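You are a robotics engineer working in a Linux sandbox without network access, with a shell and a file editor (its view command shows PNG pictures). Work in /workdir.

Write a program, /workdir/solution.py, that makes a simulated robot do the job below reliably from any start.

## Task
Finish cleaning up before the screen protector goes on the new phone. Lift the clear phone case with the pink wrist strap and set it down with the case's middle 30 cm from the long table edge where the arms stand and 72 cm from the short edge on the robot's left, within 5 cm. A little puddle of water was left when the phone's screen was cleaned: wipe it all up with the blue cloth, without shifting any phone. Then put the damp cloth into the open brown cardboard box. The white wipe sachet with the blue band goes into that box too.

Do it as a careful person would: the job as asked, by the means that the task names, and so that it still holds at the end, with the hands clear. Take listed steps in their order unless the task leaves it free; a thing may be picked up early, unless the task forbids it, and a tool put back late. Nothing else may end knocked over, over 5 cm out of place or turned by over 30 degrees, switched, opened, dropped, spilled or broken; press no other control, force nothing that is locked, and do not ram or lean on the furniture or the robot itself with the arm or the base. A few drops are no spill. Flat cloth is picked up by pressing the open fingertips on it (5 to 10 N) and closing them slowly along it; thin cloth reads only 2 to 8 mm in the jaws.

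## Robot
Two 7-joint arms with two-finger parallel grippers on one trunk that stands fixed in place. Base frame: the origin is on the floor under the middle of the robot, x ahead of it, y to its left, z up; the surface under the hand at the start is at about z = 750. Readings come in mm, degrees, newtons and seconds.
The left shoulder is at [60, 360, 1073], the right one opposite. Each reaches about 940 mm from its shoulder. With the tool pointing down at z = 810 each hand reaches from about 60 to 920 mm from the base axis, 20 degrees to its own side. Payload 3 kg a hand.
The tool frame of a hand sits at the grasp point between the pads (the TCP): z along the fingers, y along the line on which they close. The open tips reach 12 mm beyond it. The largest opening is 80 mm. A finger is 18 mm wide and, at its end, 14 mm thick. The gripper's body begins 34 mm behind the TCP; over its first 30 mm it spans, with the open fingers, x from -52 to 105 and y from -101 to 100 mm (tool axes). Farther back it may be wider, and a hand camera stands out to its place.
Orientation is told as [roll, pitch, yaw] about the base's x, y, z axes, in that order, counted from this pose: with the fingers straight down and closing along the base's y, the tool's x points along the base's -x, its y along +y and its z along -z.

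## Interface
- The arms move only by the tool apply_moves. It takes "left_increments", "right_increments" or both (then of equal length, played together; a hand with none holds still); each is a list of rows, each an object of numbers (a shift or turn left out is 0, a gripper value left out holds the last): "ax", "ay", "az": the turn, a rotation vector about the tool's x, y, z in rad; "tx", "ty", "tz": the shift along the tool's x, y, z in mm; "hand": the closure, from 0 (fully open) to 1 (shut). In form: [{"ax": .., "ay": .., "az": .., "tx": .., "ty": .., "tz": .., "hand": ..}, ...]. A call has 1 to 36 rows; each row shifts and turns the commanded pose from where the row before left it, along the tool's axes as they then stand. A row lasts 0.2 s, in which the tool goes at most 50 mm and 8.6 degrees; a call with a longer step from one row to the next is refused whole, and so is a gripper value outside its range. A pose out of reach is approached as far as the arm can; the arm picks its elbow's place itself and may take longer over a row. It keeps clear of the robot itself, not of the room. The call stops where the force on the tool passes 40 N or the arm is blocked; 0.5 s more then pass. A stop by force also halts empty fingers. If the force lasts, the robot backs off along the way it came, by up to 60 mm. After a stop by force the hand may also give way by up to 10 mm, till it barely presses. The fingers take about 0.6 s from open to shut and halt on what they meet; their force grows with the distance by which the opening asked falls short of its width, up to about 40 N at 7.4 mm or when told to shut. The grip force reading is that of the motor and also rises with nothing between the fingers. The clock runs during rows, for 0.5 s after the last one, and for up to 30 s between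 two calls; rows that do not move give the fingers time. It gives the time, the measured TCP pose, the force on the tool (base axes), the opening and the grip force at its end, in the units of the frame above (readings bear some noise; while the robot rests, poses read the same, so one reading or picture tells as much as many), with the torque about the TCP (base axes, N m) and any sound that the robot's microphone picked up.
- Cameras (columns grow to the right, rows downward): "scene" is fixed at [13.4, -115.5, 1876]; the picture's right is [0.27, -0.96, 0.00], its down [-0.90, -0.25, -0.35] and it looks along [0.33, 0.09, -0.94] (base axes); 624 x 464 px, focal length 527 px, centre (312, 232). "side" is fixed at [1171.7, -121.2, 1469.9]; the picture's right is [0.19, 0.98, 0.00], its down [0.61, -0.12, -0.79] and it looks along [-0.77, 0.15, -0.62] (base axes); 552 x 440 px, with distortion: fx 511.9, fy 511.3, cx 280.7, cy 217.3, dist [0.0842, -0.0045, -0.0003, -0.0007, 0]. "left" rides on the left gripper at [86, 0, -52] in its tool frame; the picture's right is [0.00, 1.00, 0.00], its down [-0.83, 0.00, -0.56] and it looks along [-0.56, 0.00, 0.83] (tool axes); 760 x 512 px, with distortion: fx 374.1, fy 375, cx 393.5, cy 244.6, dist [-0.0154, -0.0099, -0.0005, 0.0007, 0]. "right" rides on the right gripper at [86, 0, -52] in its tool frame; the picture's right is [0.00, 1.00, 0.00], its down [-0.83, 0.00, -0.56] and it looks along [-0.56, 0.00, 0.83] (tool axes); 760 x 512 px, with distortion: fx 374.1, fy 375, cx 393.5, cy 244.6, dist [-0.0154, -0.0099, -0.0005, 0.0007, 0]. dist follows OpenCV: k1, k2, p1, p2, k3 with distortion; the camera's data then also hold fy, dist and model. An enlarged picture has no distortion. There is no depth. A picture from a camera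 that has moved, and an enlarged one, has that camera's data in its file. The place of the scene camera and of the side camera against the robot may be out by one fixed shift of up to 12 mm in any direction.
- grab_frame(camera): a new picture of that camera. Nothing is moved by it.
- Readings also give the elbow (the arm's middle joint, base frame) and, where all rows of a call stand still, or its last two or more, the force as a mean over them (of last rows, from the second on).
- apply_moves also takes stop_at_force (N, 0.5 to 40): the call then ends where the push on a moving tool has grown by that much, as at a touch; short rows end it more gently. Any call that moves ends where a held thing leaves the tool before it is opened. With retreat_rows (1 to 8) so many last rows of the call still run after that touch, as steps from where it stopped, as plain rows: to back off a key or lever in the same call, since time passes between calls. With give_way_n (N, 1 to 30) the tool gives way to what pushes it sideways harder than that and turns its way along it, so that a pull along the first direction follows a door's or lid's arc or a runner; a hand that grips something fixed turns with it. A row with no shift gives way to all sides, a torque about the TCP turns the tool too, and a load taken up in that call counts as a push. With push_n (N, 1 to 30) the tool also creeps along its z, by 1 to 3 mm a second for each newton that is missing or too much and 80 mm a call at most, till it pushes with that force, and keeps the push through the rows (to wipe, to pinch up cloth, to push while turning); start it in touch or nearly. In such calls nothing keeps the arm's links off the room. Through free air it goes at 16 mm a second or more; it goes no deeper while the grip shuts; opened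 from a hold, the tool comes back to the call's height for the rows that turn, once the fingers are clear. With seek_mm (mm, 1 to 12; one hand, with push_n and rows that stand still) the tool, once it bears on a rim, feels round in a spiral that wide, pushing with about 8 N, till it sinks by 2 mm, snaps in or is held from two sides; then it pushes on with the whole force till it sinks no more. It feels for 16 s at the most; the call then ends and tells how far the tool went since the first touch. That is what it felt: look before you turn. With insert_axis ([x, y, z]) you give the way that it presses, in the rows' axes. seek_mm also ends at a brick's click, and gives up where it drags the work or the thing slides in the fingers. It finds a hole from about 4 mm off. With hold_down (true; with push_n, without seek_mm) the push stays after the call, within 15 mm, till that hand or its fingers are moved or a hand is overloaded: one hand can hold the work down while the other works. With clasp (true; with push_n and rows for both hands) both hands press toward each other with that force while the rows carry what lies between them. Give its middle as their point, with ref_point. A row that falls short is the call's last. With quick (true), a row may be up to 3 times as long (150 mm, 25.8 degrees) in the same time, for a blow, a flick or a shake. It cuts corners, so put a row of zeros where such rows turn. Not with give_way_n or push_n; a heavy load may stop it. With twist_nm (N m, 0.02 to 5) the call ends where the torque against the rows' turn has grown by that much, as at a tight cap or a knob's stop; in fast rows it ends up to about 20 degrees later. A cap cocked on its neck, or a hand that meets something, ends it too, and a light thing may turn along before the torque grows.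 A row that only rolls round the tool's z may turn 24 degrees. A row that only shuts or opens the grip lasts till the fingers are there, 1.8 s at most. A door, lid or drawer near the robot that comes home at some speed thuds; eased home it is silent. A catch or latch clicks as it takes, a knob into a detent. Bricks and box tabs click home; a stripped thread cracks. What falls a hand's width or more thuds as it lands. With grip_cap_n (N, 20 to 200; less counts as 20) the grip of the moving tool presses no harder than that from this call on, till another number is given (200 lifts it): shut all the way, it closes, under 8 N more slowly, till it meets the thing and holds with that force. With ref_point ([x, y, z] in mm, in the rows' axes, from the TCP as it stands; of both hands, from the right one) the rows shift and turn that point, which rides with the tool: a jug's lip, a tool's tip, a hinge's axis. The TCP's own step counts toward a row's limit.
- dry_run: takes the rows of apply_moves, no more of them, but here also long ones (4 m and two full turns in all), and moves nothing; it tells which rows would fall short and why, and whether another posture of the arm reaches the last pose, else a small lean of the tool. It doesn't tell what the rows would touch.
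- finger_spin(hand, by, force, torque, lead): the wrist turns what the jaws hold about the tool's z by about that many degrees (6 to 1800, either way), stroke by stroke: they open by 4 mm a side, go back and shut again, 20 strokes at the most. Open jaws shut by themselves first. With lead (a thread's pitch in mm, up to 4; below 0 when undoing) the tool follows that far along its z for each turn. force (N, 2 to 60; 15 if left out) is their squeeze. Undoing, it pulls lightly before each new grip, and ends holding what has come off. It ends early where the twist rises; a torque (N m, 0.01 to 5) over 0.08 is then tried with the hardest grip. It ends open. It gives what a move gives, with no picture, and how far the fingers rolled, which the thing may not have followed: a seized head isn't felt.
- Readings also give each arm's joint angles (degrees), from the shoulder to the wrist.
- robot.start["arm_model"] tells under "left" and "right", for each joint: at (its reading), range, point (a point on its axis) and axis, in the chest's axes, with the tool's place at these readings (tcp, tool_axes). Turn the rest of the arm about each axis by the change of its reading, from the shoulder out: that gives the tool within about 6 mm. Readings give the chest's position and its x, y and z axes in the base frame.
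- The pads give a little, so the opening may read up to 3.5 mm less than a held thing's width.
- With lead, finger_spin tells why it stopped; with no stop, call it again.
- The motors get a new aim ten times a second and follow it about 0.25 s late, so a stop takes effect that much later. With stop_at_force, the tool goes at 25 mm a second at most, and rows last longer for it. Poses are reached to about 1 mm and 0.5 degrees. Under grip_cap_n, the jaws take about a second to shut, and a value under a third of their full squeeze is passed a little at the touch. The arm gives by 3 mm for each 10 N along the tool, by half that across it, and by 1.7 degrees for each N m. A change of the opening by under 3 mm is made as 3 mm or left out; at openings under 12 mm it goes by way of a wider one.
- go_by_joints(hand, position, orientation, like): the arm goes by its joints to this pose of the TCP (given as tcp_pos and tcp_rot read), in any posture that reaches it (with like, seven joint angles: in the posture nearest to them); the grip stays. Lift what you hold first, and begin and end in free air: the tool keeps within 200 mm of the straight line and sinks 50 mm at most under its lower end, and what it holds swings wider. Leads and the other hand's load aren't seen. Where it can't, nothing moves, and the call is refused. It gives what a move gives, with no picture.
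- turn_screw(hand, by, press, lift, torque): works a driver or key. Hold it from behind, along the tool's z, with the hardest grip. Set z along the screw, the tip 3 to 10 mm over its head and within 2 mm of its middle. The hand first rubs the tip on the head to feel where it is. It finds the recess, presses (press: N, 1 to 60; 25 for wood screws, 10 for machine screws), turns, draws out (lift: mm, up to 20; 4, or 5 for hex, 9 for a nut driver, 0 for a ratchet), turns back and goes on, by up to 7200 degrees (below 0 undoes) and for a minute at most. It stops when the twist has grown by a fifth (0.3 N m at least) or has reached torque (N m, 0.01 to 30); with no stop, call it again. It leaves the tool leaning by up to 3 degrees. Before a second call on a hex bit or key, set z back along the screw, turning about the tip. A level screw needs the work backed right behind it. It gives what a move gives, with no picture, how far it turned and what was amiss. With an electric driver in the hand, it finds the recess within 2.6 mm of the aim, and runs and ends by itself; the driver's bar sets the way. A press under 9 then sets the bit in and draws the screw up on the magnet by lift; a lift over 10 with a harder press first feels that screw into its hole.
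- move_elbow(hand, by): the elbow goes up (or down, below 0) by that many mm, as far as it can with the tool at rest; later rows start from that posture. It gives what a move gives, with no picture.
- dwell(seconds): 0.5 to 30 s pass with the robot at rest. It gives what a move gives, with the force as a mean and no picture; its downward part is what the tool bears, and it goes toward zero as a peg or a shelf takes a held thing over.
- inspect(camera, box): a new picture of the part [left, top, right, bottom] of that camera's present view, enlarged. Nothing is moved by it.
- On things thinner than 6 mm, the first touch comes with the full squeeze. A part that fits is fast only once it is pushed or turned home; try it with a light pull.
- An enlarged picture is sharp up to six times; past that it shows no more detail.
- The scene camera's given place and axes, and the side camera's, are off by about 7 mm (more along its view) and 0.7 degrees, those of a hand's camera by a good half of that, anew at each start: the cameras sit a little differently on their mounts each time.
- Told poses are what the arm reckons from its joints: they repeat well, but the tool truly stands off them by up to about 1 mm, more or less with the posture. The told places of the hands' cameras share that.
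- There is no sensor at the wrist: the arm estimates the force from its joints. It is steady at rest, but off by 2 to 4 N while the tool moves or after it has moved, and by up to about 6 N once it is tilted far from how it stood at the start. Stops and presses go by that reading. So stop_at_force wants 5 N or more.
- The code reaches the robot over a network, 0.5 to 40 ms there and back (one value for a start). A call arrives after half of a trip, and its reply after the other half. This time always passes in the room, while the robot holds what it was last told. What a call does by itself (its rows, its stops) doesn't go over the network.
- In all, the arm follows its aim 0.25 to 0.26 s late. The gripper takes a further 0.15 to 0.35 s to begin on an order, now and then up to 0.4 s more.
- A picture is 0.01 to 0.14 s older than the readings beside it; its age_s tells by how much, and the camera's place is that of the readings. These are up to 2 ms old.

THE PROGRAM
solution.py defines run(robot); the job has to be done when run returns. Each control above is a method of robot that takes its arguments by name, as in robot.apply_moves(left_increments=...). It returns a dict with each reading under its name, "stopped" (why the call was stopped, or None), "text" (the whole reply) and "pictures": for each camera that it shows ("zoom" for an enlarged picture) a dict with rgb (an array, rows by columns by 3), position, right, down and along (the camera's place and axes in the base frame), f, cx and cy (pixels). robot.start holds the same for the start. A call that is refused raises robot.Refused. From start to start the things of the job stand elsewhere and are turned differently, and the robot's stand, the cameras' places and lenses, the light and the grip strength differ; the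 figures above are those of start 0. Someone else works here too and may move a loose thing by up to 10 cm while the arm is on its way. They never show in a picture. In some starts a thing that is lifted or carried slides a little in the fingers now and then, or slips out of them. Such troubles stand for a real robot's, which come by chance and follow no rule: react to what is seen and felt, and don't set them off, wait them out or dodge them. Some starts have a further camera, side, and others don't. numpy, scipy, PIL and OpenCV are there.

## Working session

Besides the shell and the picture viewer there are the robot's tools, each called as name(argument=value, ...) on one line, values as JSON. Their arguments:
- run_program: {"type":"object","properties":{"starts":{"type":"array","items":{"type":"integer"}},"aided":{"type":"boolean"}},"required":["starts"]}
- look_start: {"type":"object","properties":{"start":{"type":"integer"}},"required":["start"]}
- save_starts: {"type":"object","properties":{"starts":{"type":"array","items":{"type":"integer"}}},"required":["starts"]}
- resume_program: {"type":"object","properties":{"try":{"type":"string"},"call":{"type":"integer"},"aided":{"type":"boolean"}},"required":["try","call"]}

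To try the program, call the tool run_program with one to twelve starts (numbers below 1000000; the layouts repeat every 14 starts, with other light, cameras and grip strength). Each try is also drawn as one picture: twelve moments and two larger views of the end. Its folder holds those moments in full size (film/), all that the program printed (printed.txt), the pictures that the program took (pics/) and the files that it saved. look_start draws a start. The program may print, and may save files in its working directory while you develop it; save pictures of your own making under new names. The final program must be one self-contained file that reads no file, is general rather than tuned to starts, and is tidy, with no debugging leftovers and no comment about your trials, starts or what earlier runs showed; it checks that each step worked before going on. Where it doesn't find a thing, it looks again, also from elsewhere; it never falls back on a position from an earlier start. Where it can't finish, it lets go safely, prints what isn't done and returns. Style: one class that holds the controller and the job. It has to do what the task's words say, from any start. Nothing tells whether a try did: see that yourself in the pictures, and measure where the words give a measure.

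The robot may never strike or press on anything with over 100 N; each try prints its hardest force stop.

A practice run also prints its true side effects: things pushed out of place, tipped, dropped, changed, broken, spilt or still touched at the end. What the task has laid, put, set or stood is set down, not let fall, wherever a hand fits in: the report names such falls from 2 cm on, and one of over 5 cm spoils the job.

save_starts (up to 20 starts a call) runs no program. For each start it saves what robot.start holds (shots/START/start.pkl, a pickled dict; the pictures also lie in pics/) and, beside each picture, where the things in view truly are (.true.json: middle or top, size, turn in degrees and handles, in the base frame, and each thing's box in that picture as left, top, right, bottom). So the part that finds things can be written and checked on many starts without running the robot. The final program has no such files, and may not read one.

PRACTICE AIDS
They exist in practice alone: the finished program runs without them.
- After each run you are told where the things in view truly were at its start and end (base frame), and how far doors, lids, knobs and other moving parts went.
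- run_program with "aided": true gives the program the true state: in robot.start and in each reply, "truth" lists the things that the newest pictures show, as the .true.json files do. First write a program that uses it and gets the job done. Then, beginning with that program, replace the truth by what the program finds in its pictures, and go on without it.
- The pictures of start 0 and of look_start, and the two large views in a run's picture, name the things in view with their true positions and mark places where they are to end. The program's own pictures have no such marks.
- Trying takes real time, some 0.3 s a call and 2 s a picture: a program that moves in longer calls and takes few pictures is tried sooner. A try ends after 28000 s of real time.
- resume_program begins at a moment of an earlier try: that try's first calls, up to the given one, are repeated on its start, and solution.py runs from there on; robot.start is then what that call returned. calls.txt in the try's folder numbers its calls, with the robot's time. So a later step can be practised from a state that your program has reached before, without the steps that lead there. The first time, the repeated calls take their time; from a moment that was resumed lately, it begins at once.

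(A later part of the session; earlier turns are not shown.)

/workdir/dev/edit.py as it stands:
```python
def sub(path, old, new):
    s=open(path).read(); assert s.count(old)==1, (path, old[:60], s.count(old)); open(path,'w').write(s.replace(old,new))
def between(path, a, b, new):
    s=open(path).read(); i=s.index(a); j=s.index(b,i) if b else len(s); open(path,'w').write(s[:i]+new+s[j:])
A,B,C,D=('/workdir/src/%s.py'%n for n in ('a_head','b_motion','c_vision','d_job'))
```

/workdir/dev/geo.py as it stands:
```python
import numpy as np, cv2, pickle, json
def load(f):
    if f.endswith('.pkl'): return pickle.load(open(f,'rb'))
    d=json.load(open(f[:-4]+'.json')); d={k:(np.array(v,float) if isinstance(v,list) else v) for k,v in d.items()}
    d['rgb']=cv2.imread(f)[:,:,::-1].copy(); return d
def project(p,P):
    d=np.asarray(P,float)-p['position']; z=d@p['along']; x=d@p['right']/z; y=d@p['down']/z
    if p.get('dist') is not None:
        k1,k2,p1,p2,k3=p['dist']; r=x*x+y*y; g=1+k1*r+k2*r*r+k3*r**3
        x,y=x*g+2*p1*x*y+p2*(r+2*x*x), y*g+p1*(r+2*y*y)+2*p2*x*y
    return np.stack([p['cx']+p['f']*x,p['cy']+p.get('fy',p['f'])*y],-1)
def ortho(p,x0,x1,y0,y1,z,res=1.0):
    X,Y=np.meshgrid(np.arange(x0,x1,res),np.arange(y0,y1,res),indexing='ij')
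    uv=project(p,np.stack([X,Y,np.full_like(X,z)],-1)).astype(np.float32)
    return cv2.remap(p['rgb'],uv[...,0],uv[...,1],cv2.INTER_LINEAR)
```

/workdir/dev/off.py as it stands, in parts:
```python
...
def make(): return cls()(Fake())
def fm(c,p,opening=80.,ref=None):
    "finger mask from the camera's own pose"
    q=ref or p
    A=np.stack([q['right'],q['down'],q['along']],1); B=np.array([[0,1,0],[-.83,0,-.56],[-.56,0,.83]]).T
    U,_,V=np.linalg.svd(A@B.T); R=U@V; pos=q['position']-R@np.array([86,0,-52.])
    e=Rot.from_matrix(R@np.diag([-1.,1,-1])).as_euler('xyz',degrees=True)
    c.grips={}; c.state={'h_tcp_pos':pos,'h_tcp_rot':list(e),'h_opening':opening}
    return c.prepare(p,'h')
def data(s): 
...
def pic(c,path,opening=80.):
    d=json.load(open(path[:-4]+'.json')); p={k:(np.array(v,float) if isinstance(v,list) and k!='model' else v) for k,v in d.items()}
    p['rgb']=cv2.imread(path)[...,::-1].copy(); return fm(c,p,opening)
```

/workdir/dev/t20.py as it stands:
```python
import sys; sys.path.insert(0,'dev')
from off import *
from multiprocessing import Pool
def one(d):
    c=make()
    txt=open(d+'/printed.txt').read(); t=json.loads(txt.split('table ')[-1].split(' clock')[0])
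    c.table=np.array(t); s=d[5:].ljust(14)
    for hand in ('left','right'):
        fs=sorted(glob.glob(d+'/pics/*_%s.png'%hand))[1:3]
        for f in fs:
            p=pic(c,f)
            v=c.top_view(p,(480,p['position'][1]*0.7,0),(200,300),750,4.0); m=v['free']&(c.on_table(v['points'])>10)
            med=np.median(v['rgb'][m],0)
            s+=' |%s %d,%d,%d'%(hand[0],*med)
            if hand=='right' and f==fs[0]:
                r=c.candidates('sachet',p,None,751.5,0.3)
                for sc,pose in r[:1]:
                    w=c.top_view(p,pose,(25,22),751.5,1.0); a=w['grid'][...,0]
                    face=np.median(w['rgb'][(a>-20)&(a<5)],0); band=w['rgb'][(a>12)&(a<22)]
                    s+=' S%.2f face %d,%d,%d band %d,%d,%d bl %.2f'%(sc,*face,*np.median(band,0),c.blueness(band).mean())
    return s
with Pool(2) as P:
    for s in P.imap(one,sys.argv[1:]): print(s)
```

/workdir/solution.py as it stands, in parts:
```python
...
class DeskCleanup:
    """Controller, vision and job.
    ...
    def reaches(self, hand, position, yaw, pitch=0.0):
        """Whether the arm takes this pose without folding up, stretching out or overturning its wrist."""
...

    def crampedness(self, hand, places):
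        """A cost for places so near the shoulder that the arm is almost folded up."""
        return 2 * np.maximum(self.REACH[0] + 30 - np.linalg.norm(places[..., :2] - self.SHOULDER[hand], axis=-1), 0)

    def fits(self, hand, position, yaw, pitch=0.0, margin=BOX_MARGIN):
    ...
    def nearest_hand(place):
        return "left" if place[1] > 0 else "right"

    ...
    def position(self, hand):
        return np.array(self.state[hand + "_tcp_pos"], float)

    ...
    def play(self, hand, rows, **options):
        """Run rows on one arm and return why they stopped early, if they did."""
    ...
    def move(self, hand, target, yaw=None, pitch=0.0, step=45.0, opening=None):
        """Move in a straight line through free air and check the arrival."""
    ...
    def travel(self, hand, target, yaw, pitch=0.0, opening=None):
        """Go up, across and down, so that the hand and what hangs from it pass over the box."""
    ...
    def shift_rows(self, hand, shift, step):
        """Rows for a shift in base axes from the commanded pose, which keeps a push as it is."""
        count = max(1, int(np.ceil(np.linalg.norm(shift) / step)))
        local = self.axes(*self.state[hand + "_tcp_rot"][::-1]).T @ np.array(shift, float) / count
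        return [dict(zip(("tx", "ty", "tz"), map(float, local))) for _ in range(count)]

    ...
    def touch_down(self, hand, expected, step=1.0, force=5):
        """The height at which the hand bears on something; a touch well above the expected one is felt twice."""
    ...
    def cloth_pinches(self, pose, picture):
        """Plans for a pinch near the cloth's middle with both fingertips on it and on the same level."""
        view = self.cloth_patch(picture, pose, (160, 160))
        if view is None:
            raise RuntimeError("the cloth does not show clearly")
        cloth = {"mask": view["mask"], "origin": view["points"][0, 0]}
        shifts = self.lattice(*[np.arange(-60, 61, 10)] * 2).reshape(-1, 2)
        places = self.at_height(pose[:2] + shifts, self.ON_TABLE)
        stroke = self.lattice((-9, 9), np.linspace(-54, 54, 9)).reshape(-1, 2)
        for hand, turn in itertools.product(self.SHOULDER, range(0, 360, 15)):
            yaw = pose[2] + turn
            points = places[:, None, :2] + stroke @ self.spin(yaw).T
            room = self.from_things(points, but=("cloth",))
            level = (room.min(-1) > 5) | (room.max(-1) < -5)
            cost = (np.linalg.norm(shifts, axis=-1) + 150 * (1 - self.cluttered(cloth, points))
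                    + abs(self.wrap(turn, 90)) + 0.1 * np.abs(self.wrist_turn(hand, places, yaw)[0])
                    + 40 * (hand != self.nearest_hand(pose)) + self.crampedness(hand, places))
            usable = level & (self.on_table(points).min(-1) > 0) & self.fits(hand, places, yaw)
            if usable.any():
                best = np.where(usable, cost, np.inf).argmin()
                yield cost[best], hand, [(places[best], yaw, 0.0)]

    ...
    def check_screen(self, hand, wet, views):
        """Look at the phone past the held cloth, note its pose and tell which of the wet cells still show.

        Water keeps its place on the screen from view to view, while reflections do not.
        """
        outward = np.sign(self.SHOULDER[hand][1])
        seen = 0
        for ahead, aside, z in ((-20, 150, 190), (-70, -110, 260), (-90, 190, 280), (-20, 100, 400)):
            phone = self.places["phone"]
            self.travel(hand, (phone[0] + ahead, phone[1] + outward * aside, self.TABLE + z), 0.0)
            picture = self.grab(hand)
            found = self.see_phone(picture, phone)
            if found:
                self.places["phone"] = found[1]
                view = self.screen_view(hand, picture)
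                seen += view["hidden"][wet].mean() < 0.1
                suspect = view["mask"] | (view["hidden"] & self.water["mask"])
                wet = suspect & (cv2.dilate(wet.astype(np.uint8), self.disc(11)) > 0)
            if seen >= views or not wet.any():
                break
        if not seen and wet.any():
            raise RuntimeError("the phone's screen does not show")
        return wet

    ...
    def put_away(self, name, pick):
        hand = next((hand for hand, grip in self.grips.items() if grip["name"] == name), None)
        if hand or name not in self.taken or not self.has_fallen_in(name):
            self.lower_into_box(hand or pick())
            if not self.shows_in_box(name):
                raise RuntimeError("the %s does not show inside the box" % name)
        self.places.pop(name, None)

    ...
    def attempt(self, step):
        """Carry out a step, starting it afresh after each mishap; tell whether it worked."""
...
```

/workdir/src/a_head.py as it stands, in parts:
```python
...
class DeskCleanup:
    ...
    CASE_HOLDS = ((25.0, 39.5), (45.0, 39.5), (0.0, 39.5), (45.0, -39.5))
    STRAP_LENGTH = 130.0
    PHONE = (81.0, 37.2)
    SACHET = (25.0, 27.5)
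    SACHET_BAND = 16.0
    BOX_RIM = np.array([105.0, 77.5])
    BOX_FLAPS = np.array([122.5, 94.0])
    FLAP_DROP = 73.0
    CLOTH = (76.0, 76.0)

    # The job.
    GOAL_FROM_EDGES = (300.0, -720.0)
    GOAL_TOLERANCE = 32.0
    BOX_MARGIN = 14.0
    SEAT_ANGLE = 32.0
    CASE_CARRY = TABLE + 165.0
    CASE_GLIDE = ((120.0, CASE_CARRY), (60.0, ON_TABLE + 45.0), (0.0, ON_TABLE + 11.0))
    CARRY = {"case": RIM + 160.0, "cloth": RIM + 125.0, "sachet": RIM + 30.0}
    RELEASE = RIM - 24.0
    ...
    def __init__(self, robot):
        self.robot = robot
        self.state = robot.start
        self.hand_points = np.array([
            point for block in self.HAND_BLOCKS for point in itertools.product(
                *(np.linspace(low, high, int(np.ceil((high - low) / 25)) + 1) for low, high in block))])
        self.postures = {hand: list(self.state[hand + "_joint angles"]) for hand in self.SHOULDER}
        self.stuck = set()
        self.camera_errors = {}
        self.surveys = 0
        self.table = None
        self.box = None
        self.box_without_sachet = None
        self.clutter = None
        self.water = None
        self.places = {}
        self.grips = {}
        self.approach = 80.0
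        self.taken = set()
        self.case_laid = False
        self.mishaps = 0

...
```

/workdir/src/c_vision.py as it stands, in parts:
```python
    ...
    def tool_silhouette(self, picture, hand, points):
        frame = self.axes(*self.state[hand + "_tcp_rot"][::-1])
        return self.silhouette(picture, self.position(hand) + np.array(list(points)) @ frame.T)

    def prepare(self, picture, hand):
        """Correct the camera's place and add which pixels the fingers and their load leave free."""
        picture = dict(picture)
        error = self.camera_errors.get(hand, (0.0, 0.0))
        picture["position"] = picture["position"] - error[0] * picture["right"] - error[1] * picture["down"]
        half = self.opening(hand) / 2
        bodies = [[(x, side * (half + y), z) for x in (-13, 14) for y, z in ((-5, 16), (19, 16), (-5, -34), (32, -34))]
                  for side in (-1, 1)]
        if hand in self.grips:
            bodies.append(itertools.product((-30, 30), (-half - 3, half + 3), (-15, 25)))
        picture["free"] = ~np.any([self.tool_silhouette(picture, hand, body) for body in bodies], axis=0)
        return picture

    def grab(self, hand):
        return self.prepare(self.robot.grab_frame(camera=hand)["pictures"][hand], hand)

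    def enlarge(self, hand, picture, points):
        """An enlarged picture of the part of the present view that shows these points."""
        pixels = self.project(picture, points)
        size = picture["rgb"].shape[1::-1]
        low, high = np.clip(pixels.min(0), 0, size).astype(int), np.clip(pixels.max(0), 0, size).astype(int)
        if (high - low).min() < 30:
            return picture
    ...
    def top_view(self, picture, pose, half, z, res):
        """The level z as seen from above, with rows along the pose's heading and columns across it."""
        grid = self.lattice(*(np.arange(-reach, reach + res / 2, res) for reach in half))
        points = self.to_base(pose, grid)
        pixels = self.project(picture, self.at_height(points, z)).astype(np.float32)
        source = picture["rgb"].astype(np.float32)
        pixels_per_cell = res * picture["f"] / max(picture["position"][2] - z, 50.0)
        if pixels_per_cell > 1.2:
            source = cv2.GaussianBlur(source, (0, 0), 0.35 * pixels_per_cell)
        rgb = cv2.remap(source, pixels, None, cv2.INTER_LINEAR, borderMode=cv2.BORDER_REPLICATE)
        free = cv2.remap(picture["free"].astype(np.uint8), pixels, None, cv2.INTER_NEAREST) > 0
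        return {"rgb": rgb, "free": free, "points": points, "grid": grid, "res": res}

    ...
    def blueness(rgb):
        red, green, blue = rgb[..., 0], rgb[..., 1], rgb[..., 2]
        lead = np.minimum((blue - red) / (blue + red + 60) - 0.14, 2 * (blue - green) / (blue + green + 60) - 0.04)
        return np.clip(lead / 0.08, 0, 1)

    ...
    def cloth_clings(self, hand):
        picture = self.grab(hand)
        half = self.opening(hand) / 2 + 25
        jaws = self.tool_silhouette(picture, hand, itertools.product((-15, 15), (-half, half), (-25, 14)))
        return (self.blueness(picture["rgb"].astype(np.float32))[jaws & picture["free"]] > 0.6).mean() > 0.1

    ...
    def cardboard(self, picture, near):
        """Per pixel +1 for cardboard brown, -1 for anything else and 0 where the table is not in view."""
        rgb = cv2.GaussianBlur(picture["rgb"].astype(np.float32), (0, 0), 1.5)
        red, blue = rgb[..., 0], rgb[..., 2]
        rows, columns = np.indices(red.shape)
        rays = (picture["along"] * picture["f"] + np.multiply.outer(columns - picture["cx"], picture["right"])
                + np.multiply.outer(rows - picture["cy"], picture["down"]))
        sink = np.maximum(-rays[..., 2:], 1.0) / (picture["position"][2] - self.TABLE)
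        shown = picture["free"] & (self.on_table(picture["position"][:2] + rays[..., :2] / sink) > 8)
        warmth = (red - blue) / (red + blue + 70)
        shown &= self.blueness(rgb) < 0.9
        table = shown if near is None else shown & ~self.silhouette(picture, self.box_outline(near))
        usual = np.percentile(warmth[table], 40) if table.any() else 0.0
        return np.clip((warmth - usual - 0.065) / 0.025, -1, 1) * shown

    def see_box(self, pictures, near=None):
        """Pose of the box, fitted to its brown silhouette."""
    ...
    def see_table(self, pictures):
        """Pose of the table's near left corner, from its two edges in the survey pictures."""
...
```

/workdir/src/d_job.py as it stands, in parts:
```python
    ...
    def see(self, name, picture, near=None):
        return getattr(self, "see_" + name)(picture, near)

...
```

View /workdir/view/m1.png

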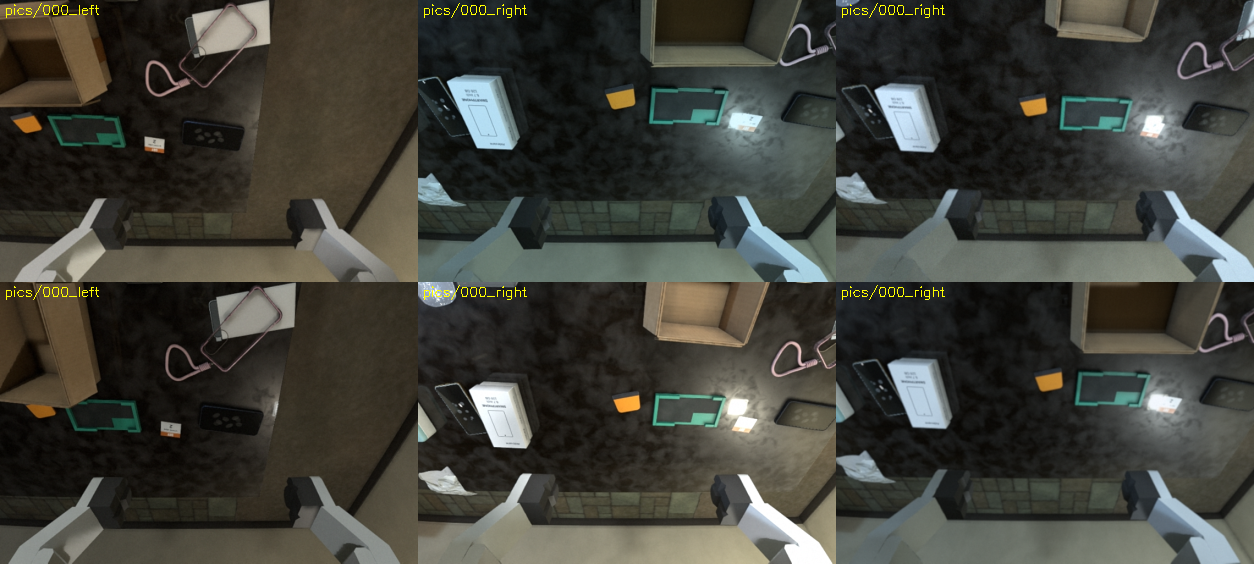

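```bash
cd /workdir; cat > /tmp/e.py <<'E'
exec(open('dev/edit.py').read())
sub(C,'''        """Correct the camera's place and add which pixels the fingers and their load leave free."""
        picture = dict(picture)
''','''        """Correct the camera's place and colour cast, and add which pixels the fingers and their load leave free."""
        picture = dict(picture)
''')
sub(C,'''        picture["free"] = ~np.any([self.tool_silhouette(picture, hand, body) for body in bodies], axis=0)
        return picture
''','''        picture["free"] = ~np.any([self.tool_silhouette(picture, hand, body) for body in bodies], axis=0)
        if hand not in self.colour_gains:
            self.colour_gains[hand] = self.white_balance(picture)
        picture["rgb"] = np.minimum(picture["rgb"] * self.colour_gains[hand], 255).astype(np.float32)
        return picture

    def white_balance(self, picture):
        """Gains that give the table top, which fills most of a camera's first view, its usual colour."""
        view = self.top_view(picture, (470.0, 0.6 * picture["position"][1], 0), (180, 240), self.TABLE, 4.0)
        gains = np.divide(self.TABLE_COLOUR, np.median(view["rgb"][view["free"]], axis=0) + 8)
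        return np.minimum(gains / gains.min(), 1.6)
''')
sub(A,'''    CLOTH = (76.0, 76.0)
''','''    CLOTH = (76.0, 76.0)
    TABLE_COLOUR = (1.03, 1.0, 0.93)
''')
sub(A,'''        self.camera_errors = {}
''','''        self.camera_errors = {}
        self.colour_gains = {}
''')
sub(C,'source = picture["rgb"].astype(np.float32)','source = np.float32(picture["rgb"])')
sub(C,'self.blueness(picture["rgb"].astype(np.float32))','self.blueness(picture["rgb"])')
sub(C,'cv2.GaussianBlur(picture["rgb"].astype(np.float32), (0, 0), 1.5)','cv2.GaussianBlur(picture["rgb"], (0, 0), 1.5)')
s=open('dev/off.py').read()
s=s.replace("def fm(c,p,opening=80.,ref=None):","def fm(c,p,opening=80.,ref=None,h='h'):").replace("c.state={'h_tcp_pos':pos,'h_tcp_rot':list(e),'h_opening':opening}","c.state={h+'_tcp_pos':pos,h+'_tcp_rot':list(e),h+'_opening':opening}").replace("return c.prepare(p,'h')","return c.prepare(p,h)")
s=s.replace("    p['rgb']=cv2.imread(path)[...,::-1].copy(); return fm(c,p,opening)","""    p['rgb']=cv2.imread(path)[...,::-1].copy(); hand='left' if 'left' in path else 'right'; h=path.split('/pics')[0]+hand
    if h not in c.colour_gains:
        fs=sorted(glob.glob(path.split('/pics')[0]+'/pics/*_%s.png'%hand))
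        if len(fs)>1 and fs[1]!=path: pic(c,fs[1])
    return fm(c,p,opening,h=h)""")
open('dev/off.py','w').write(s)
E
python3 /tmp/e.py; python3 dev/t20.py runs/028_start* runs/027_start{2,107,110} runs/026_start{1,3,13}
```

```text
028_start2     |l 37,36,32 |l 34,32,29 |r 24,23,21 S1.03 face 110,129,146 band 25,66,112 bl 0.89 |r 28,26,24
028_start200   |l 33,33,30 |l 39,38,35 |r 26,26,24 S0.95 face 236,245,254 band 69,142,215 bl 0.69 |r 28,27,25
028_start201   |l 35,34,31 |l 35,34,31 |r 24,23,21 S0.94 face 212,225,232 band 61,126,191 bl 0.67 |r 27,25,23
028_start202   |l 47,46,43 |l 50,48,45 |r 28,27,25 S0.96 face 235,254,253 band 64,140,212 bl 0.67 |r 30,28,26
028_start203   |l 28,26,24 |l 34,32,30 |r 30,27,23 S0.93 face 202,222,239 band 72,145,225 bl 0.65 |r 35,31,27
028_start204   |l 31,30,28 |l 36,35,32 |r 27,26,24 S0.85 face 253,255,255 band 98,170,253 bl 0.62 |r 40,39,35
028_start205   |l 35,34,31 |l 37,34,31 |r 23,23,21 S0.96 face 199,214,240 band 63,133,217 bl 0.73 |r 29,27,25
028_start206   |l 37,36,33 |l 35,34,31 |r 23,22,21 S0.92 face 171,183,190 band 42,96,151 bl 0.72 |r 31,30,28
028_start207   |l 31,30,27 |l 37,35,32 |r 27,27,24 S0.97 face 210,227,247 band 55,122,199 bl 0.69 |r 28,26,23
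028_start208   |l 36,35,32 |l 34,32,30 |r 28,27,25 S0.95 face 253,255,255 band 67,150,240 bl 0.68 |r 32,30,27
028_start209   |l 31,30,28 |l 37,35,32 |r 24,23,20 S0.95 face 221,231,239 band 61,131,199 bl 0.68 |r 26,24,22
028_start210   |l 38,36,33 |l 37,33,29 |r 28,27,25 S0.92 face 250,255,255 band 72,146,220 bl 0.66 |r 28,26,23
027_start2     |l 37,35,32 |l 34,32,29 |r 24,23,21 S1.02 face 110,129,146 band 25,67,114 bl 0.87 |r 28,26,24
027_start107   |l 32,31,29 |l 35,32,30 |r 37,36,33 S0.87 face 254,255,255 band 91,186,255 bl 0.62 |r 36,34,31
027_start110   |l 27,26,24 |l 29,27,25 |r 28,27,25 S0.93 face 254,254,255 band 69,150,246 bl 0.66 |r 30,28,25
026_start1     |l 40,38,36 |l 41,38,35 |r 28,27,24 S0.86 face 254,255,255 band 120,201,255 bl 0.59 |r 35,33,30
026_start3     |l 20,19,17 |l 20,20,18 |r 27,26,23 S0.94 face 251,255,255 band 67,146,223 bl 0.67 |r 28,27,24
026_start13    |l 28,27,25 |l 32,29,27 |r 24,23,22 S0.93 face 234,246,246 band 64,135,203 bl 0.65 |r 28,26,23
```

```bash
cd /workdir; cat > dev/t23.py <<'E'
import sys; sys.path.insert(0,'dev')
from off import *
from multiprocessing import Pool
def one(d):
    c=make(); cv2.setNumThreads(1)
    fs=sorted(glob.glob(d+'/pics/*_left.png'))[1:3]+sorted(glob.glob(d+'/pics/*_right.png'))[1:3]
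    ps=[pic(c,f) for f in fs]
    c.table=c.see_table(ps); b=c.see_box(ps)
    s=d[5:].ljust(13)+'T%d,%d,%.1f'%tuple(c.table)+(' B%d,%d,%d'%tuple(b) if b is not None else ' BNONE')
    for name in ('case','phone','cloth','sachet'):
        best=(0,(0,0,0)); n=0
        for p in ps:
            if best[0]>=c.SURE[name]: break
            r=c.see(name,p); n+=1
            if r and r[0]>best[0]: best=r
        s+=' %s%d %.2f %d,%d'%(name[:2],n,best[0],*(best[1][:2]-(c.table[:2]-(200,450))*(name!='sachet')))
    return s
with Pool(2) as P:
    for s in P.imap(one,sys.argv[1:]): print(s)
E
time python3 dev/t23.py runs/028_start* runs/027_start{103,106,107,108,110} runs/026_start{1,3,13}
```

```text
028_start2   T203,351,-0.5 B534,-137,5 ca1 0.82 563,333 ph1 1.61 391,155 cl1 5803.00 336,318 sa2 0.96 335,-306
028_start200 T207,394,0.0 B576,-109,-6 ca1 0.85 574,336 ph1 1.56 403,152 cl1 5992.00 345,319 sa1 0.94 332,-97
028_start201 T247,447,0.5 B660,23,89 ca1 0.73 575,339 ph1 1.59 405,155 cl1 6099.00 346,320 sa1 0.91 363,-219
028_start202 T206,459,-1.0 B558,-27,-11 ca1 0.78 562,327 ph1 1.44 388,142 cl1 6140.00 332,311 sa1 0.91 342,-184
028_start203 T248,458,-0.5 B621,-71,6 ca1 0.72 571,326 ph2 1.48 395,141 cl1 6308.00 341,311 sa1 0.91 384,-267
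028_start204 T202,351,-0.5 B544,-105,3 ca1 0.80 573,332 ph1 1.47 403,149 cl1 5975.00 345,315 sa1 0.94 296,-172
028_start205 T199,357,-0.5 B565,-111,90 ca1 0.80 567,332 ph1 1.64 394,152 cl1 5990.00 338,317 sa1 0.94 423,-56
028_start206 T247,403,0.0 B513,-102,-4 ca1 0.79 571,334 ph1 1.55 402,146 cl1 6269.00 342,316 sa1 0.88 272,89
028_start207 T253,353,-0.2 B622,-120,90 ca1 0.81 570,331 ph1 1.54 396,145 cl1 6195.00 341,315 sa1 0.91 466,-169
028_start208 T252,345,-0.5 B590,-127,92 ca1 0.77 565,329 ph2 1.53 390,148 cl1 6230.00 334,313 sa1 0.88 369,-176
028_start209 T256,454,-0.8 B620,-22,89 ca1 0.78 567,327 ph1 1.48 393,143 cl1 6088.00 337,313 sa1 0.92 360,-51
028_start210 T197,449,-0.2 B564,-16,90 ca1 0.80 568,336 ph1 1.51 397,152 cl1 5985.00 339,317 sa1 0.92 279,-117
027_start103 T254,445,0.0 B661,16,87 ca1 0.79 568,335 ph2 1.46 396,151 cl1 6102.00 339,317 sa1 0.90 362,-227
027_start106 T197,348,-0.2 B540,-119,2 ca1 0.77 567,332 ph1 1.57 394,150 cl1 5984.00 337,316 sa1 0.94 282,-174
027_start107 T210,353,-0.8 B574,-114,89 ca1 0.79 564,329 ph1 1.57 392,147 cl1 6040.00 335,314 sa1 0.93 431,-66
027_start108 T254,402,-0.5 B511,-94,-4 ca1 0.79 562,334 ph1 1.55 389,153 cl1 5963.00 333,317 sa1 0.90 271,95
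027_start110 T252,350,-0.5 B591,-130,92 ca1 0.80 566,332 ph1 1.52 395,149 cl1 6058.00 336,316 sa1 0.90 371,-164
026_start1   T208,352,-0.2 B573,-108,90 ca1 0.80 562,334 ph1 1.54 391,156 cl1 5857.00 336,319 sa1 0.94 261,-170
026_start3   T251,389,0.2 B604,-108,8 ca1 0.74 573,337 ph1 1.47 402,152 cl1 6126.00 343,319 sa1 0.90 320,-59
026_start13  T248,443,0.2 B620,-20,90 ca1 0.73 570,337 ph1 1.48 401,152 cl1 6009.00 343,319 sa1 0.93 362,-53
real	1m21.003s
user	2m34.234s
sys	0m4.265s
```

```bash
cd /workdir; for s in 2 204 207 210 209; do echo "== $s"; grep -n -A12 'find(cloth)' runs/028_start$s/trace.txt | grep -e 'workable' -e touch_down -e press -e 'J \[' -e take -e stop | sed 's/the force on the tool passed its limit a//' | cut -c1-130 | uniq | grep -v workable; done
```

```text
== 2
18-129 touch_down -> 763.7 F[-0.1, -0.6, 1.4] z763.7
19-133 stop: row 2 (left hand):  80.0 [-0.4, -1.2, 3.8] 763.6
20-134 press -> None F[-1.2, -0.4, 5.8] z763.5
21-156 ! take RuntimeError('the jaws missed the cloth') {'left': ([342.7, 217.6, 763.4], 0.0), 'right': ([411.1, -629.9, 1170.9], 
25-178 touch_down -> 763.8 F[0.4, 0.9, -0.8] z763.8
26-185 stop: row 1 (left hand):  79.5 [-0.5, -1.6, 1.5] 763.6
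27-186 press -> None F[-1.6, -1.0, 15.3] z763.4
28-205 ! take RuntimeError('the jaws missed the cloth') {'left': ([338.7, 216.1, 763.4], 0.0), 'right': ([411.1, -629.9, 1170.9], 
29-208 stop: row 2 (left hand):  80.0 [-1.5, 0.3, 3.4] 763.7
33-230 touch_down -> 763.4 F[-1.7, -0.5, -0.4] z763.4
34-234 stop: row 2 (left hand):  80.0 [-0.3, -1.5, 2.2] 763.7
35-240 press -> None F[-1.6, -0.6, 7.9] z763.6
36-    J [26, 15, 0, 168, -1, -3, -56]
37-259 take(left,cloth) -> None open 1.7
40-280 touch_down -> 773.9 F[-1.1, -1.0, 1.8] z773.9
== 204
24-153 touch_down -> 763.4 F[-0.2, -1.4, -0.5] z763.4
25-157 stop: row 2 (left hand):  80.0 [0.1, -3.4, 0.2] 763.3
26-165 stop: row 1 (left hand):  80.0 [0.8, -2.5, 1.3] 763.3
27-167 press -> None F[0.9, -2.6, 0.6] z763.4
28-176 ! take RuntimeError('the jaws missed the cloth') {'left': ([344.0, 215.7, 763.2], 0.0), 'right': ([410.2, -630.0, 1169.2], 
38-226 touch_down -> 763.5 F[0.3, -1.8, 0.3] z763.5
39-229 press -> None F[-1.8, 0.2, 24.5] z763.3
40-    J [25, 15, -2, 167, -19, -2, -48]
41-244 take(left,cloth) -> None open 1.6
44-266 touch_down -> 774.5 F[0.5, -1.9, 2.3] z774.5
47-    J [6, 42, 46, 97, -35, 56, 68]
== 207
37-223 touch_down -> 763.6 F[1.4, 0.2, 0.6] z763.6
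38-224 press -> None F[-0.4, -0.1, 8.8] z763.3
39-    J [34, 18, -5, 159, 24, 4, -84]
40-241 take(left,cloth) -> None open 6.6
43-     at [417.4, 206.0, 1005.1] [-0.2, 0.1, -27.8] aim ((429.3,200.8,1005.0),0.0,0.0,30.0,None) J [31, -23, -8, 153, -4, 50, -2]
48-264 touch_down -> 764.7 F[0.8, -0.1, 2.9] z764.7
49-274 press -> None F[-4.8, 2.4, 21.8] z764.1
50-282 stop: row 16 (left hand): the force on the tool passed its limit  5.0 [2.4, -0.5, 2.4] 765.2
51-    J [35, 20, -6, 153, 17, 8, -138]
52-283 take(left,cloth) -> None open 5.0
55-305 touch_down -> 773.6 F[0.8, -0.5, 0.2] z773.6
== 210
18-124 touch_down -> 763.1 F[-0.2, -2.5, 1.3] z763.1
19-126 press -> None F[-3.9, 1.0, 22.0] z763.0
20-127 stop: row 1 (left hand):  77.0 [0.5, -1.1, 2.0] 763.7
21-    J [7, 15, -5, 168, -26, -3, -61]
22-144 take(left,cloth) -> None open 7.4
25-     at [380.4, 300.0, 1004.8] [0.2, 0.1, -8.9] aim ((382.3,298.8,1005.0),0.0,0.0,30.0,None) J [-25, -43, 37, 162, 28, 59, -21]
30-167 touch_down -> 764.9 F[0.0, 0.7, 1.5] z764.9
31-171 press -> None F[-1.0, 1.5, 8.5] z764.4
32-    J [5, 16, -1, 164, -32, 0, -89]
33-182 take(left,cloth) -> None open 5.4
36-204 touch_down -> 774.3 F[-1.6, -0.5, 2.1] z774.3
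39-    J [-98, -41, 128, 104, 39, 55, -75]
== 209
18-127 touch_down -> 763.7 F[-0.3, -1.4, -2.2] z763.7
19-131 stop: row 2 (left hand):  79.5 [-1.3, 0.6, -2.9] 763.7
20-133 press -> None F[-1.1, 0.7, 1.9] z763.6
21-    J [3, 16, 0, 164, -18, 0, -67]
22-140 take(left,cloth) -> None open 1.7
25-162 touch_down -> 774.6 F[-0.2, 0.1, -0.3] z774.6
```

```bash
cd /workdir; cat > dev/t24.py <<'E'
import re,glob,sys
rows=[]
for f in sorted(glob.glob('runs/02*_start*/trace.txt')+glob.glob('runs/03*_start*/trace.txt')):
    if f[5:8]<sys.argv[1]: continue
    L=open(f).read().split('\n')
    for i,l in enumerate(L):
        if re.search(r'take\((left|right),cloth\)|missed the cloth',l) and ' ! attempt' not in l:
            j=i
            while j>0 and 'touch_down' not in L[j]: j-=1
            seg=L[j:i+1]; J=[s for s in seg if s.strip().startswith('J ')]
            pr=[s for s in seg if ' press ' in s]
            w=[s for s in L[:i] if 'workable' in s]
            nxt=' '.join(L[i+1:i+14]); 
            k=i+1
            while k<len(L) and not re.search(r'find\(|shows_in',L[k]): k+=1
            slip='SLIP' if 'cloth slipped' in ' '.join(L[i:k]) else ''
            t0=int(L[j].split()[0]); t1=int(pr[0].split()[0]) if pr else t0; t2=int(l.split()[0])
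            m=re.search(r"\(\[([-\d.]+), ([-\d.]+), [\d.]+\],([-\d.]+)",w[-1]) if w else None
            print(f[5:-10].replace('_start','/').ljust(8),'%3.0f,%3.0f y%3.0f'%tuple(map(float,m.groups())) if m else '',J[0].strip()[2:].replace(' ','').ljust(32) if J else ' '*32,'z',L[j].split()[3],'F',re.search(r'([-\d.]+)\] z',pr[0]).group(1) if pr else '','t',t1-t0,t2-t1,'st',sum('stop' in s for s in seg),'open',l.split()[-1] if 'open' in l else 'MISS',slip)
E
python3 dev/t24.py 023
```

```text
023/10                                     z 763.3 F  t 0 10 st 0 open 2.3 
023/10                                     z 765.0 F  t 0 18 st 0 open 6.8 
023/11                                     z 763.5 F  t 0 18 st 2 open 2.2 
023/12                                     z 764.0 F  t 0 22 st 0 open 2.5 
023/2                                      z 763.5 F  t 0 12 st 1 open 2.0 
023/5                                      z 763.4 F  t 0 12 st 1 open 2.0 
023/5                                      z 764.3 F  t 0 21 st 1 open 7.1 
023/5                                      z 764.7 F  t 0 11 st 0 open 2.7 
023/9                                      z 763.7 F  t 0 15 st 0 open MISS 
023/9                                      z 763.5 F  t 0 12 st 1 open 1.6 
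026/1    345,218 y274                                  z 763.6 F 12.2 t 2 9 st 0 open 1.6 
026/13   394,317 y271                                  z 763.5 F 14.4 t 5 8 st 1 open 2.2 
026/3    393,266 y272                                  z 763.3 F 41.1 t 3 7 st 1 open 1.8 
026/4    345,267 y274                                  z 763.6 F 38.4 t 6 5 st 0 open 2.3 
026/6    342,316 y271                                  z 763.7 F 6.7 t 2 13 st 0 open 1.9 
026/7    394,316 y274                                  z 764.1 F 13.3 t 8 15 st 1 open 1.9 
027/103  393,316 y273 [5,16,-1,164,-14,0,-69]          z 763.5 F 13.1 t 10 7 st 1 open 1.6 
027/106  343,218 y274 [26,15,-2,167,-10,-2,-52]        z 763.5 F 20.4 t 2 14 st 0 open 1.6 
027/107  344,218 y271 [25,15,-2,167,-13,-2,-53]        z 763.6 F 8.4 t 8 10 st 1 open 2.2 
027/108  394,267 y271 [5,17,4,161,-28,2,-53]           z 763.1 F 8.9 t 1 13 st 0 open 2.5 
027/11   393,216 y271 [10,18,6,158,-29,4,-44]          z 763.4 F 30.4 t 4 6 st 0 open 1.9 
027/110  395,218 y270 [38,18,-7,158,32,4,-90]          z 763.6 F 5.1 t 4 11 st 0 open 2.7 
027/2    342,218 y271 [26,15,-1,167,-4,-2,-60]         z 763.7 F 0.9 t 13 26 st 1 open 0.9 SLIP
027/6    362,316 y271 [13,15,5,166,40,-2,-110]         z 763.4 F 7.3 t 2 7 st 0 open 1.9 
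028/2    343,217 y271                                  z 763.7 F 5.8 t 5 22 st 1 open MISS 
028/2    338,218 y277                                  z 763.8 F 15.3 t 8 19 st 1 open MISS 
028/2    337,219 y277 [26,15,0,168,-1,-3,-56]          z 763.4 F 7.9 t 10 19 st 1 open 1.7 
028/201  393,317 y271 [-4,17,2,162,-35,1,-55]          z 763.6 F 7.0 t 3 12 st 0 open 2.8 
028/202  363,317 y271 [18,16,3,165,51,-1,-119]         z 764.0 F 7.5 t 5 8 st 0 open 2.3 
028/203  395,316 y272 [5,16,0,164,-11,0,-72]           z 763.5 F 5.8 t 2 11 st 0 open 6.7 
028/204  344,216 y271                                  z 763.4 F 0.6 t 14 9 st 2 open MISS 
028/204  338,215 y270 [25,15,-2,167,-19,-2,-48]        z 763.5 F 24.5 t 3 15 st 0 open 1.6 
028/205  342,216 y273 [25,15,-3,167,-19,-2,-46]        z 763.7 F 18.7 t 4 13 st 0 open 1.6 
028/205  327,215 y270 [25,14,-5,168,-32,-3,-38]        z 763.7 F 0.7 t 12 10 st 3 open 1.6 
028/206  392,266 y271 [6,17,3,162,-24,2,-55]           z 763.7 F 9.3 t 5 10 st 0 open 1.9 
028/207  392,218 y270 [34,18,-5,159,24,4,-84]          z 763.6 F 8.8 t 1 17 st 0 open 6.6 SLIP
028/207  417,187 y209 [35,20,-6,153,17,8,-138]         z 764.7 F 21.8 t 10 9 st 1 open 5.0 
028/208  394,217 y270 [10,18,6,159,-28,4,-46]          z 763.5 F 11.5 t 2 7 st 0 open 2.3 
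028/209  393,316 y272 [3,16,0,164,-18,0,-67]           z 763.7 F 1.9 t 6 7 st 1 open 1.7 
028/210  364,317 y271 [7,15,-5,168,-26,-3,-61]         z 763.1 F 22.0 t 2 18 st 1 open 7.4 SLIP
028/210  380,295 y235 [5,16,-1,164,-32,0,-89]          z 764.9 F 8.5 t 4 11 st 0 open 5.4 
```

```bash
cd /workdir; ls dev; sed -n 84,125p runs/028_start2/calls.txt | cut -c1-140; cat build.sh
```

```text
base.py
e1.py
e10.py
e2.py
e3.py
e4.py
e5.py
e6.py
e7.py
e8.py
e9.py
edit.py
f1.py
f2.py
fit.py
geo.py
mont.py
odd.sh
off.py
show.sh
solution_023.py
t1.py
t10.py
t11.py
t12.py
t13.py
t14.py
t15.py
t16.py
t17.py
t18.py
t19.py
t2.py
t20.py
t21.py
t22.py
t23.py
t24.py
t3.py
t4.py
t5.py
t6.py
t7.py
t8.py
t9.py
trace.py
84 205.2 s apply_moves
85 208.1 s apply_moves
86 209.4 s dwell
87 210.7 s apply_moves
88 213.4 s apply_moves
89 217.3 s apply_moves
90 217.3 s grab_frame
91 218.3 s dry_run
92 221.6 s apply_moves
93 222.9 s apply_moves
94 222.9 s grab_frame
95 224.5 s apply_moves
96 229.8 s apply_moves
97 230.7 s apply_moves
98 231.7 s apply_moves
99 233.7 s apply_moves
100 235.4 s apply_moves
101 236.3 s apply_moves
102 237.3 s apply_moves
103 238.2 s apply_moves
104 239.1 s apply_moves
105 240.1 s apply_moves
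106 259.4 s apply_moves
107 261.7 s apply_moves
108 263.6 s apply_moves
109 266.5 s apply_moves
110 267.9 s apply_moves
111 267.9 s grab_frame
112 268.3 s inspect
113 270.0 s apply_moves
114 272.0 s apply_moves
115 273.9 s apply_moves
116 275.6 s apply_moves
117 280.5 s apply_moves
118 288.2 s apply_moves
119 295.9 s apply_moves
120 303.7 s apply_moves
121 305.0 s apply_moves
122 307.0 s apply_moves
123 308.7 s apply_moves
124 310.8 s apply_moves
125 312.2 s apply_moves
#!/bin/sh
cd /workdir
if [ "$1" = trace ]; then cat src/[a-z]_*.py dev/trace.py > solution.py; else cat src/[a-z]_*.py > solution.py; fi
python3 -m py_compile solution.py && wc -l solution.py
```

```bash
cd /workdir; sed -n 58,68p runs/028_start2/calls.txt | cut -c1-100; cat > dev/e11.py <<'E'


def run(robot):
    c = DeskCleanup(robot)
    c.table = np.array([200., 350, 0]); c.box = np.array([536., -150, 5])
    def prof(hand, xy, yaw, pitch=0.0):
        c.travel(hand, (*xy, 800), yaw, pitch, opening=80.)
        c.move(hand, (*xy, 780), yaw, pitch, step=20.)
        z = c.touch_down(hand, c.ON_TABLE)
        out = []
        for i in range(12):
            t = c.state['clock']
            s = c.play(hand, c.shift_rows(hand, (0, 0, -0.3), 1) + [{}])
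            out.append('%.0f/%.1f%s' % (c.state[hand + '_contact_force'][2], c.position(hand)[2] - 762, '!' if s else ''))
        print(hand, xy, yaw, np.round(c.state[hand + '_joint angles']).astype(int).tolist(), z, ' '.join(out))
        c.play(hand, c.shift_rows(hand, (0, 0, 30), 10))
    prof('left', (343, 218), -89)
    prof('left', (400, 350-40), -89) if 0 else None
    prof('left', (343, 218), -27)
    prof('left', (470, 240), -30)
    prof('right', (343, 218), 90)
    prof('right', (343, 218), 0)
    prof('right', (300, 50), 90)
E
cat src/[a-z]_*.py dev/e11.py > solution.py
```

```text
58 131.6 s apply_moves
59 132.6 s apply_moves
60 133.5 s apply_moves
61 134.5 s apply_moves
62 155.9 s apply_moves
63 157.4 s apply_moves
64 158.6 s dwell
65 160.7 s apply_moves
66 162.7 s apply_moves
67 165.8 s apply_moves
68 165.8 s grab_frame
```

```bash
cd /workdir; sed -n 40,58p runs/028_start2/calls.txt | cut -c1-100
```

```text
40 98.7 s apply_moves
41 98.8 s grab_frame
42 103.4 s apply_moves
43 103.4 s grab_frame
44 105.8 s apply_moves
45 108.4 s apply_moves
46 112.7 s apply_moves
47 112.7 s grab_frame
48 113.2 s inspect
49 115.5 s apply_moves
50 115.6 s grab_frame
51 116.8 s dry_run
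52 120.2 s apply_moves
53 122.3 s apply_moves
54 122.4 s grab_frame
55 124.0 s apply_moves
56 129.0 s apply_moves
57 129.9 s apply_moves
58 131.6 s apply_moves
```

resume_program(try="028_start2", call=50)

```text
start 2: the program ran to its end; ended at 268 s after 110 calls; force stops 3, the hardest at 40 N; side effects: cloth was laid on the spill, not wiped over it; picture: runs/032_start2/film.png
truly, at the start (base frame, mm): clear phone case middle [572.0, 234.0, 758.0], turned -133.0 degrees; clear middle patch top [500.0, -370.0, 750.0], turned -90.0 degrees; wet wipe sachet middle [335.0, -318.0, 751.0], turned -86.0 degrees; open cardboard box middle [536.0, -150.0, 815.0], turned -175.0 degrees; microfibre cloth middle [344.0, 218.0, 751.0], its own corners [[262.0, 288.0, 751.0], [274.0, 141.0, 751.0], [421.0, 149.0, 751.0], [409.0, 296.0, 751.0]], 100% lying open; strap collar middle [647.0, 158.0, 756.0], turned to -0.8 degrees (shut -95.0, open 95.0); wrist strap middle [643.0, 103.0, 754.0]; screen protector middle [536.0, 254.0, 751.0], turned -170.0 degrees; backing film middle [540.0, 255.0, 751.0], turned -170.0 degrees; paper sleeve middle [534.0, 269.0, 752.0]
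truly, at the end (base frame, mm): clear phone case middle [498.0, -372.0, 756.0], turned -110.0 degrees; clear middle patch top [500.0, -370.0, 750.0], turned -90.0 degrees; wet wipe sachet middle [335.0, -318.0, 751.0], turned -86.0 degrees; open cardboard box middle [536.0, -150.0, 815.0], turned -175.0 degrees; microfibre cloth middle [345.0, 217.0, 751.0], its own corners [[265.0, 290.0, 751.0], [273.0, 142.0, 751.0], [420.0, 147.0, 751.0], [412.0, 294.0, 751.0]], 100% lying open; new phone middle [399.0, 50.0, 755.0], turned -90.0 degrees; new phone power key middle [411.0, 12.0, 756.0], slid to -0.0 (shut 0.0, open 1.0); screen protector middle [536.0, 253.0, 752.0], turned -171.0 degrees; backing film middle [541.0, 254.0, 751.0], turned -172.0 degrees; paper sleeve middle [534.0, 269.0, 752.0]
truly, parts that move: strap collar turns from -95 (shut) to 95 (open) degrees: -0.8 at the start, -3 to 95 on the way, 0.1 at the end; new phone power key slides from 0 (shut) to 1 (open) mm: -0 at the start, -0 to -0 on the way, -0 at the end
left (343, 218) -89 [26, 15, 0, 167, -3, -2, -60] 763.6 0/1.6 4/1.5! 1/1.7 1/1.7 1/1.7 1/1.6 1/1.6 2/1.4! -0/2.3 -0/2.2 0/2.2 0/1.7
left (343, 218) -27 [22, 15, -3, 166, -26, -2, 19] 763.5 1/1.5 1/1.5 11/1.3 4/1.4 3/1.5 22/1.3 31/1.3 27/1.3 2/1.4 1/1.6! 1/1.5 3/1.5
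left (470, 240) -30 [5, 22, 8, 148, -19, 10, 0] 764.0 2/2.0 3/1.7 3/1.7 3/1.7 5/1.5 6/1.5 6/1.5 7/1.3 6/1.3 8/1.1 8/1.1 8/1.1
right (343, 218) 90 [-84, -51, 146, 101, 42, 41, -51] 763.9 -0/1.9 1/1.5 2/1.5 2/1.5 2/1.4 4/1.4 4/1.4 4/1.4 6/1.3 6/1.3 6/1.3 6/1.3
right (343, 218) 0 [-74, -58, 133, 100, 56, 49, 32] 763.6 1/1.7 3/1.4 3/1.4 3/1.4 3/1.4 5/1.3 6/1.3 6/1.3 8/1.3 8/1.3 8/1.3 8/1.3
right (300, 50) 90 [-76, -33, 143, 137, 50, 24, -66] 771.3 1/9.3 1/9.3 2/8.9 4/8.8 3/8.8 2/8.8 6/8.7 6/8.7 6/8.7 6/8.7 9/8.5 9/8.5
```

```bash
cd /workdir; python3 - <<'E'
import pickle
s=pickle.load(open('shots/300/start.pkl','rb'))
print([j['range'] for j in s['arm_model']['left']['joints']] if 'joints' in s['arm_model']['left'] else s['arm_model']['left'])
E
cat > /tmp/e.py <<'E'
exec(open('dev/edit.py').read())
sub(A,'''    def crampedness(self, hand, places):
        """A cost for places so near the shoulder that the arm is almost folded up."""
        return 2 * np.maximum(self.REACH[0] + 30 - np.linalg.norm(places[..., :2] - self.SHOULDER[hand], axis=-1), 0)
''','''    def crampedness(self, hand, places, room):
        """A cost for places near the shoulder, where the arm is almost folded up and feels forces badly."""
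        return 2 * np.maximum(self.REACH[0] + room - np.linalg.norm(places[..., :2] - self.SHOULDER[hand], axis=-1), 0)
''')
sub(D,'''+ 40 * (hand != self.nearest_hand(pose)) + self.crampedness(hand, places))''','''+ 40 * (hand != self.nearest_hand(pose)) + self.crampedness(hand, places, 185))''')
sub(D,'''                    + self.crampedness(hand, places))''','''                    + self.crampedness(hand, places, 30))''')
sub(D,'''        outward = np.sign(self.SHOULDER[hand][1])
        seen = 0
        for ahead, aside, z in ((-20, 150, 190), (-70, -110, 260), (-90, 190, 280), (-20, 100, 400)):
            phone = self.places["phone"]
            self.travel(hand, (phone[0] + ahead, phone[1] + outward * aside, self.TABLE + z), 0.0)
''','''        away = np.sign(self.places["phone"][1] - self.box[1])
        seen = 0
        for ahead, aside, z in ((-20, 150, 190), (-70, -110, 260), (-90, 170, 260), (-50, 90, 350), (-120, 100, 220)):
            phone = self.places["phone"]
            place = (phone[0] + ahead, phone[1] + away * aside, self.TABLE + z)
            if not self.reaches(hand, place, 0.0):
                continue
            self.travel(hand, place, 0.0)
''')
E
python3 /tmp/e.py; cat > dev/e12.py <<'E'


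def run(robot):
    c = DeskCleanup(robot)
    c.table = np.array([200., 350, 0]); c.box = np.array([536., -150, 5])
    c.places = {'phone': np.array([399., 50, 0]), 'cloth': np.array([344., 218, 0])}
    c.colour_gains = {h: np.ones(3) for h in c.SHOULDER}
    c.postures = {'left': [6.3, -15.5, 4.6, 123.2, 1.3, 72.3, 10.3], 'right': [9.8, 3.6, 4.7, 106.0, -0.3, 70.3, 14.6]}
    print(c.attempt(c.wipe_phone))
    print(c.attempt(lambda: c.put_away('cloth', c.pick_cloth)))
    print(open('trace.txt').read())
E
cat src/[a-z]_*.py dev/trace.py dev/e12.py > solution.py
```

```text
{'at': [3.38, -29.2, 3.18, 143.49, 1.72, 65.65, 5.5], 'range': [[-164.0, 164.0], [-99.0, 99.0], [-164.0, 164.0], [6.0, 174.0], [-164.0, 164.0], [-33.0, 179.0], [-209.0, 119.0]], 'point': [[60.0, 360.0, 0.0], [60.0, 360.0, 0.0], [-93.9, 369.1, 275.9], [-22.4, 360.3, 316.0], [359.6, 321.3, 233.0], [359.6, 321.3, 233.0], [447.2, 312.9, 126.1]], 'axis': [[0.0, 0.0, -1.0], [0.059, 0.9983, 0.0], [0.4869, -0.0288, -0.873], [0.1073, 0.9939, 0.0271], [-0.9071, 0.0867, 0.4118], [0.095, 0.9955, -0.0002], [-0.0005, 0.0002, 1.0]], 'slides': [False, False, False, False, False, False, False], 'tcp': [447.3, 312.9, 26.1], 'tool_axes': [[-1.0, -0.0007, -0.0005], [-0.0007, 1.0, -0.0003], [0.0005, -0.0002, -1.0]]}
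```

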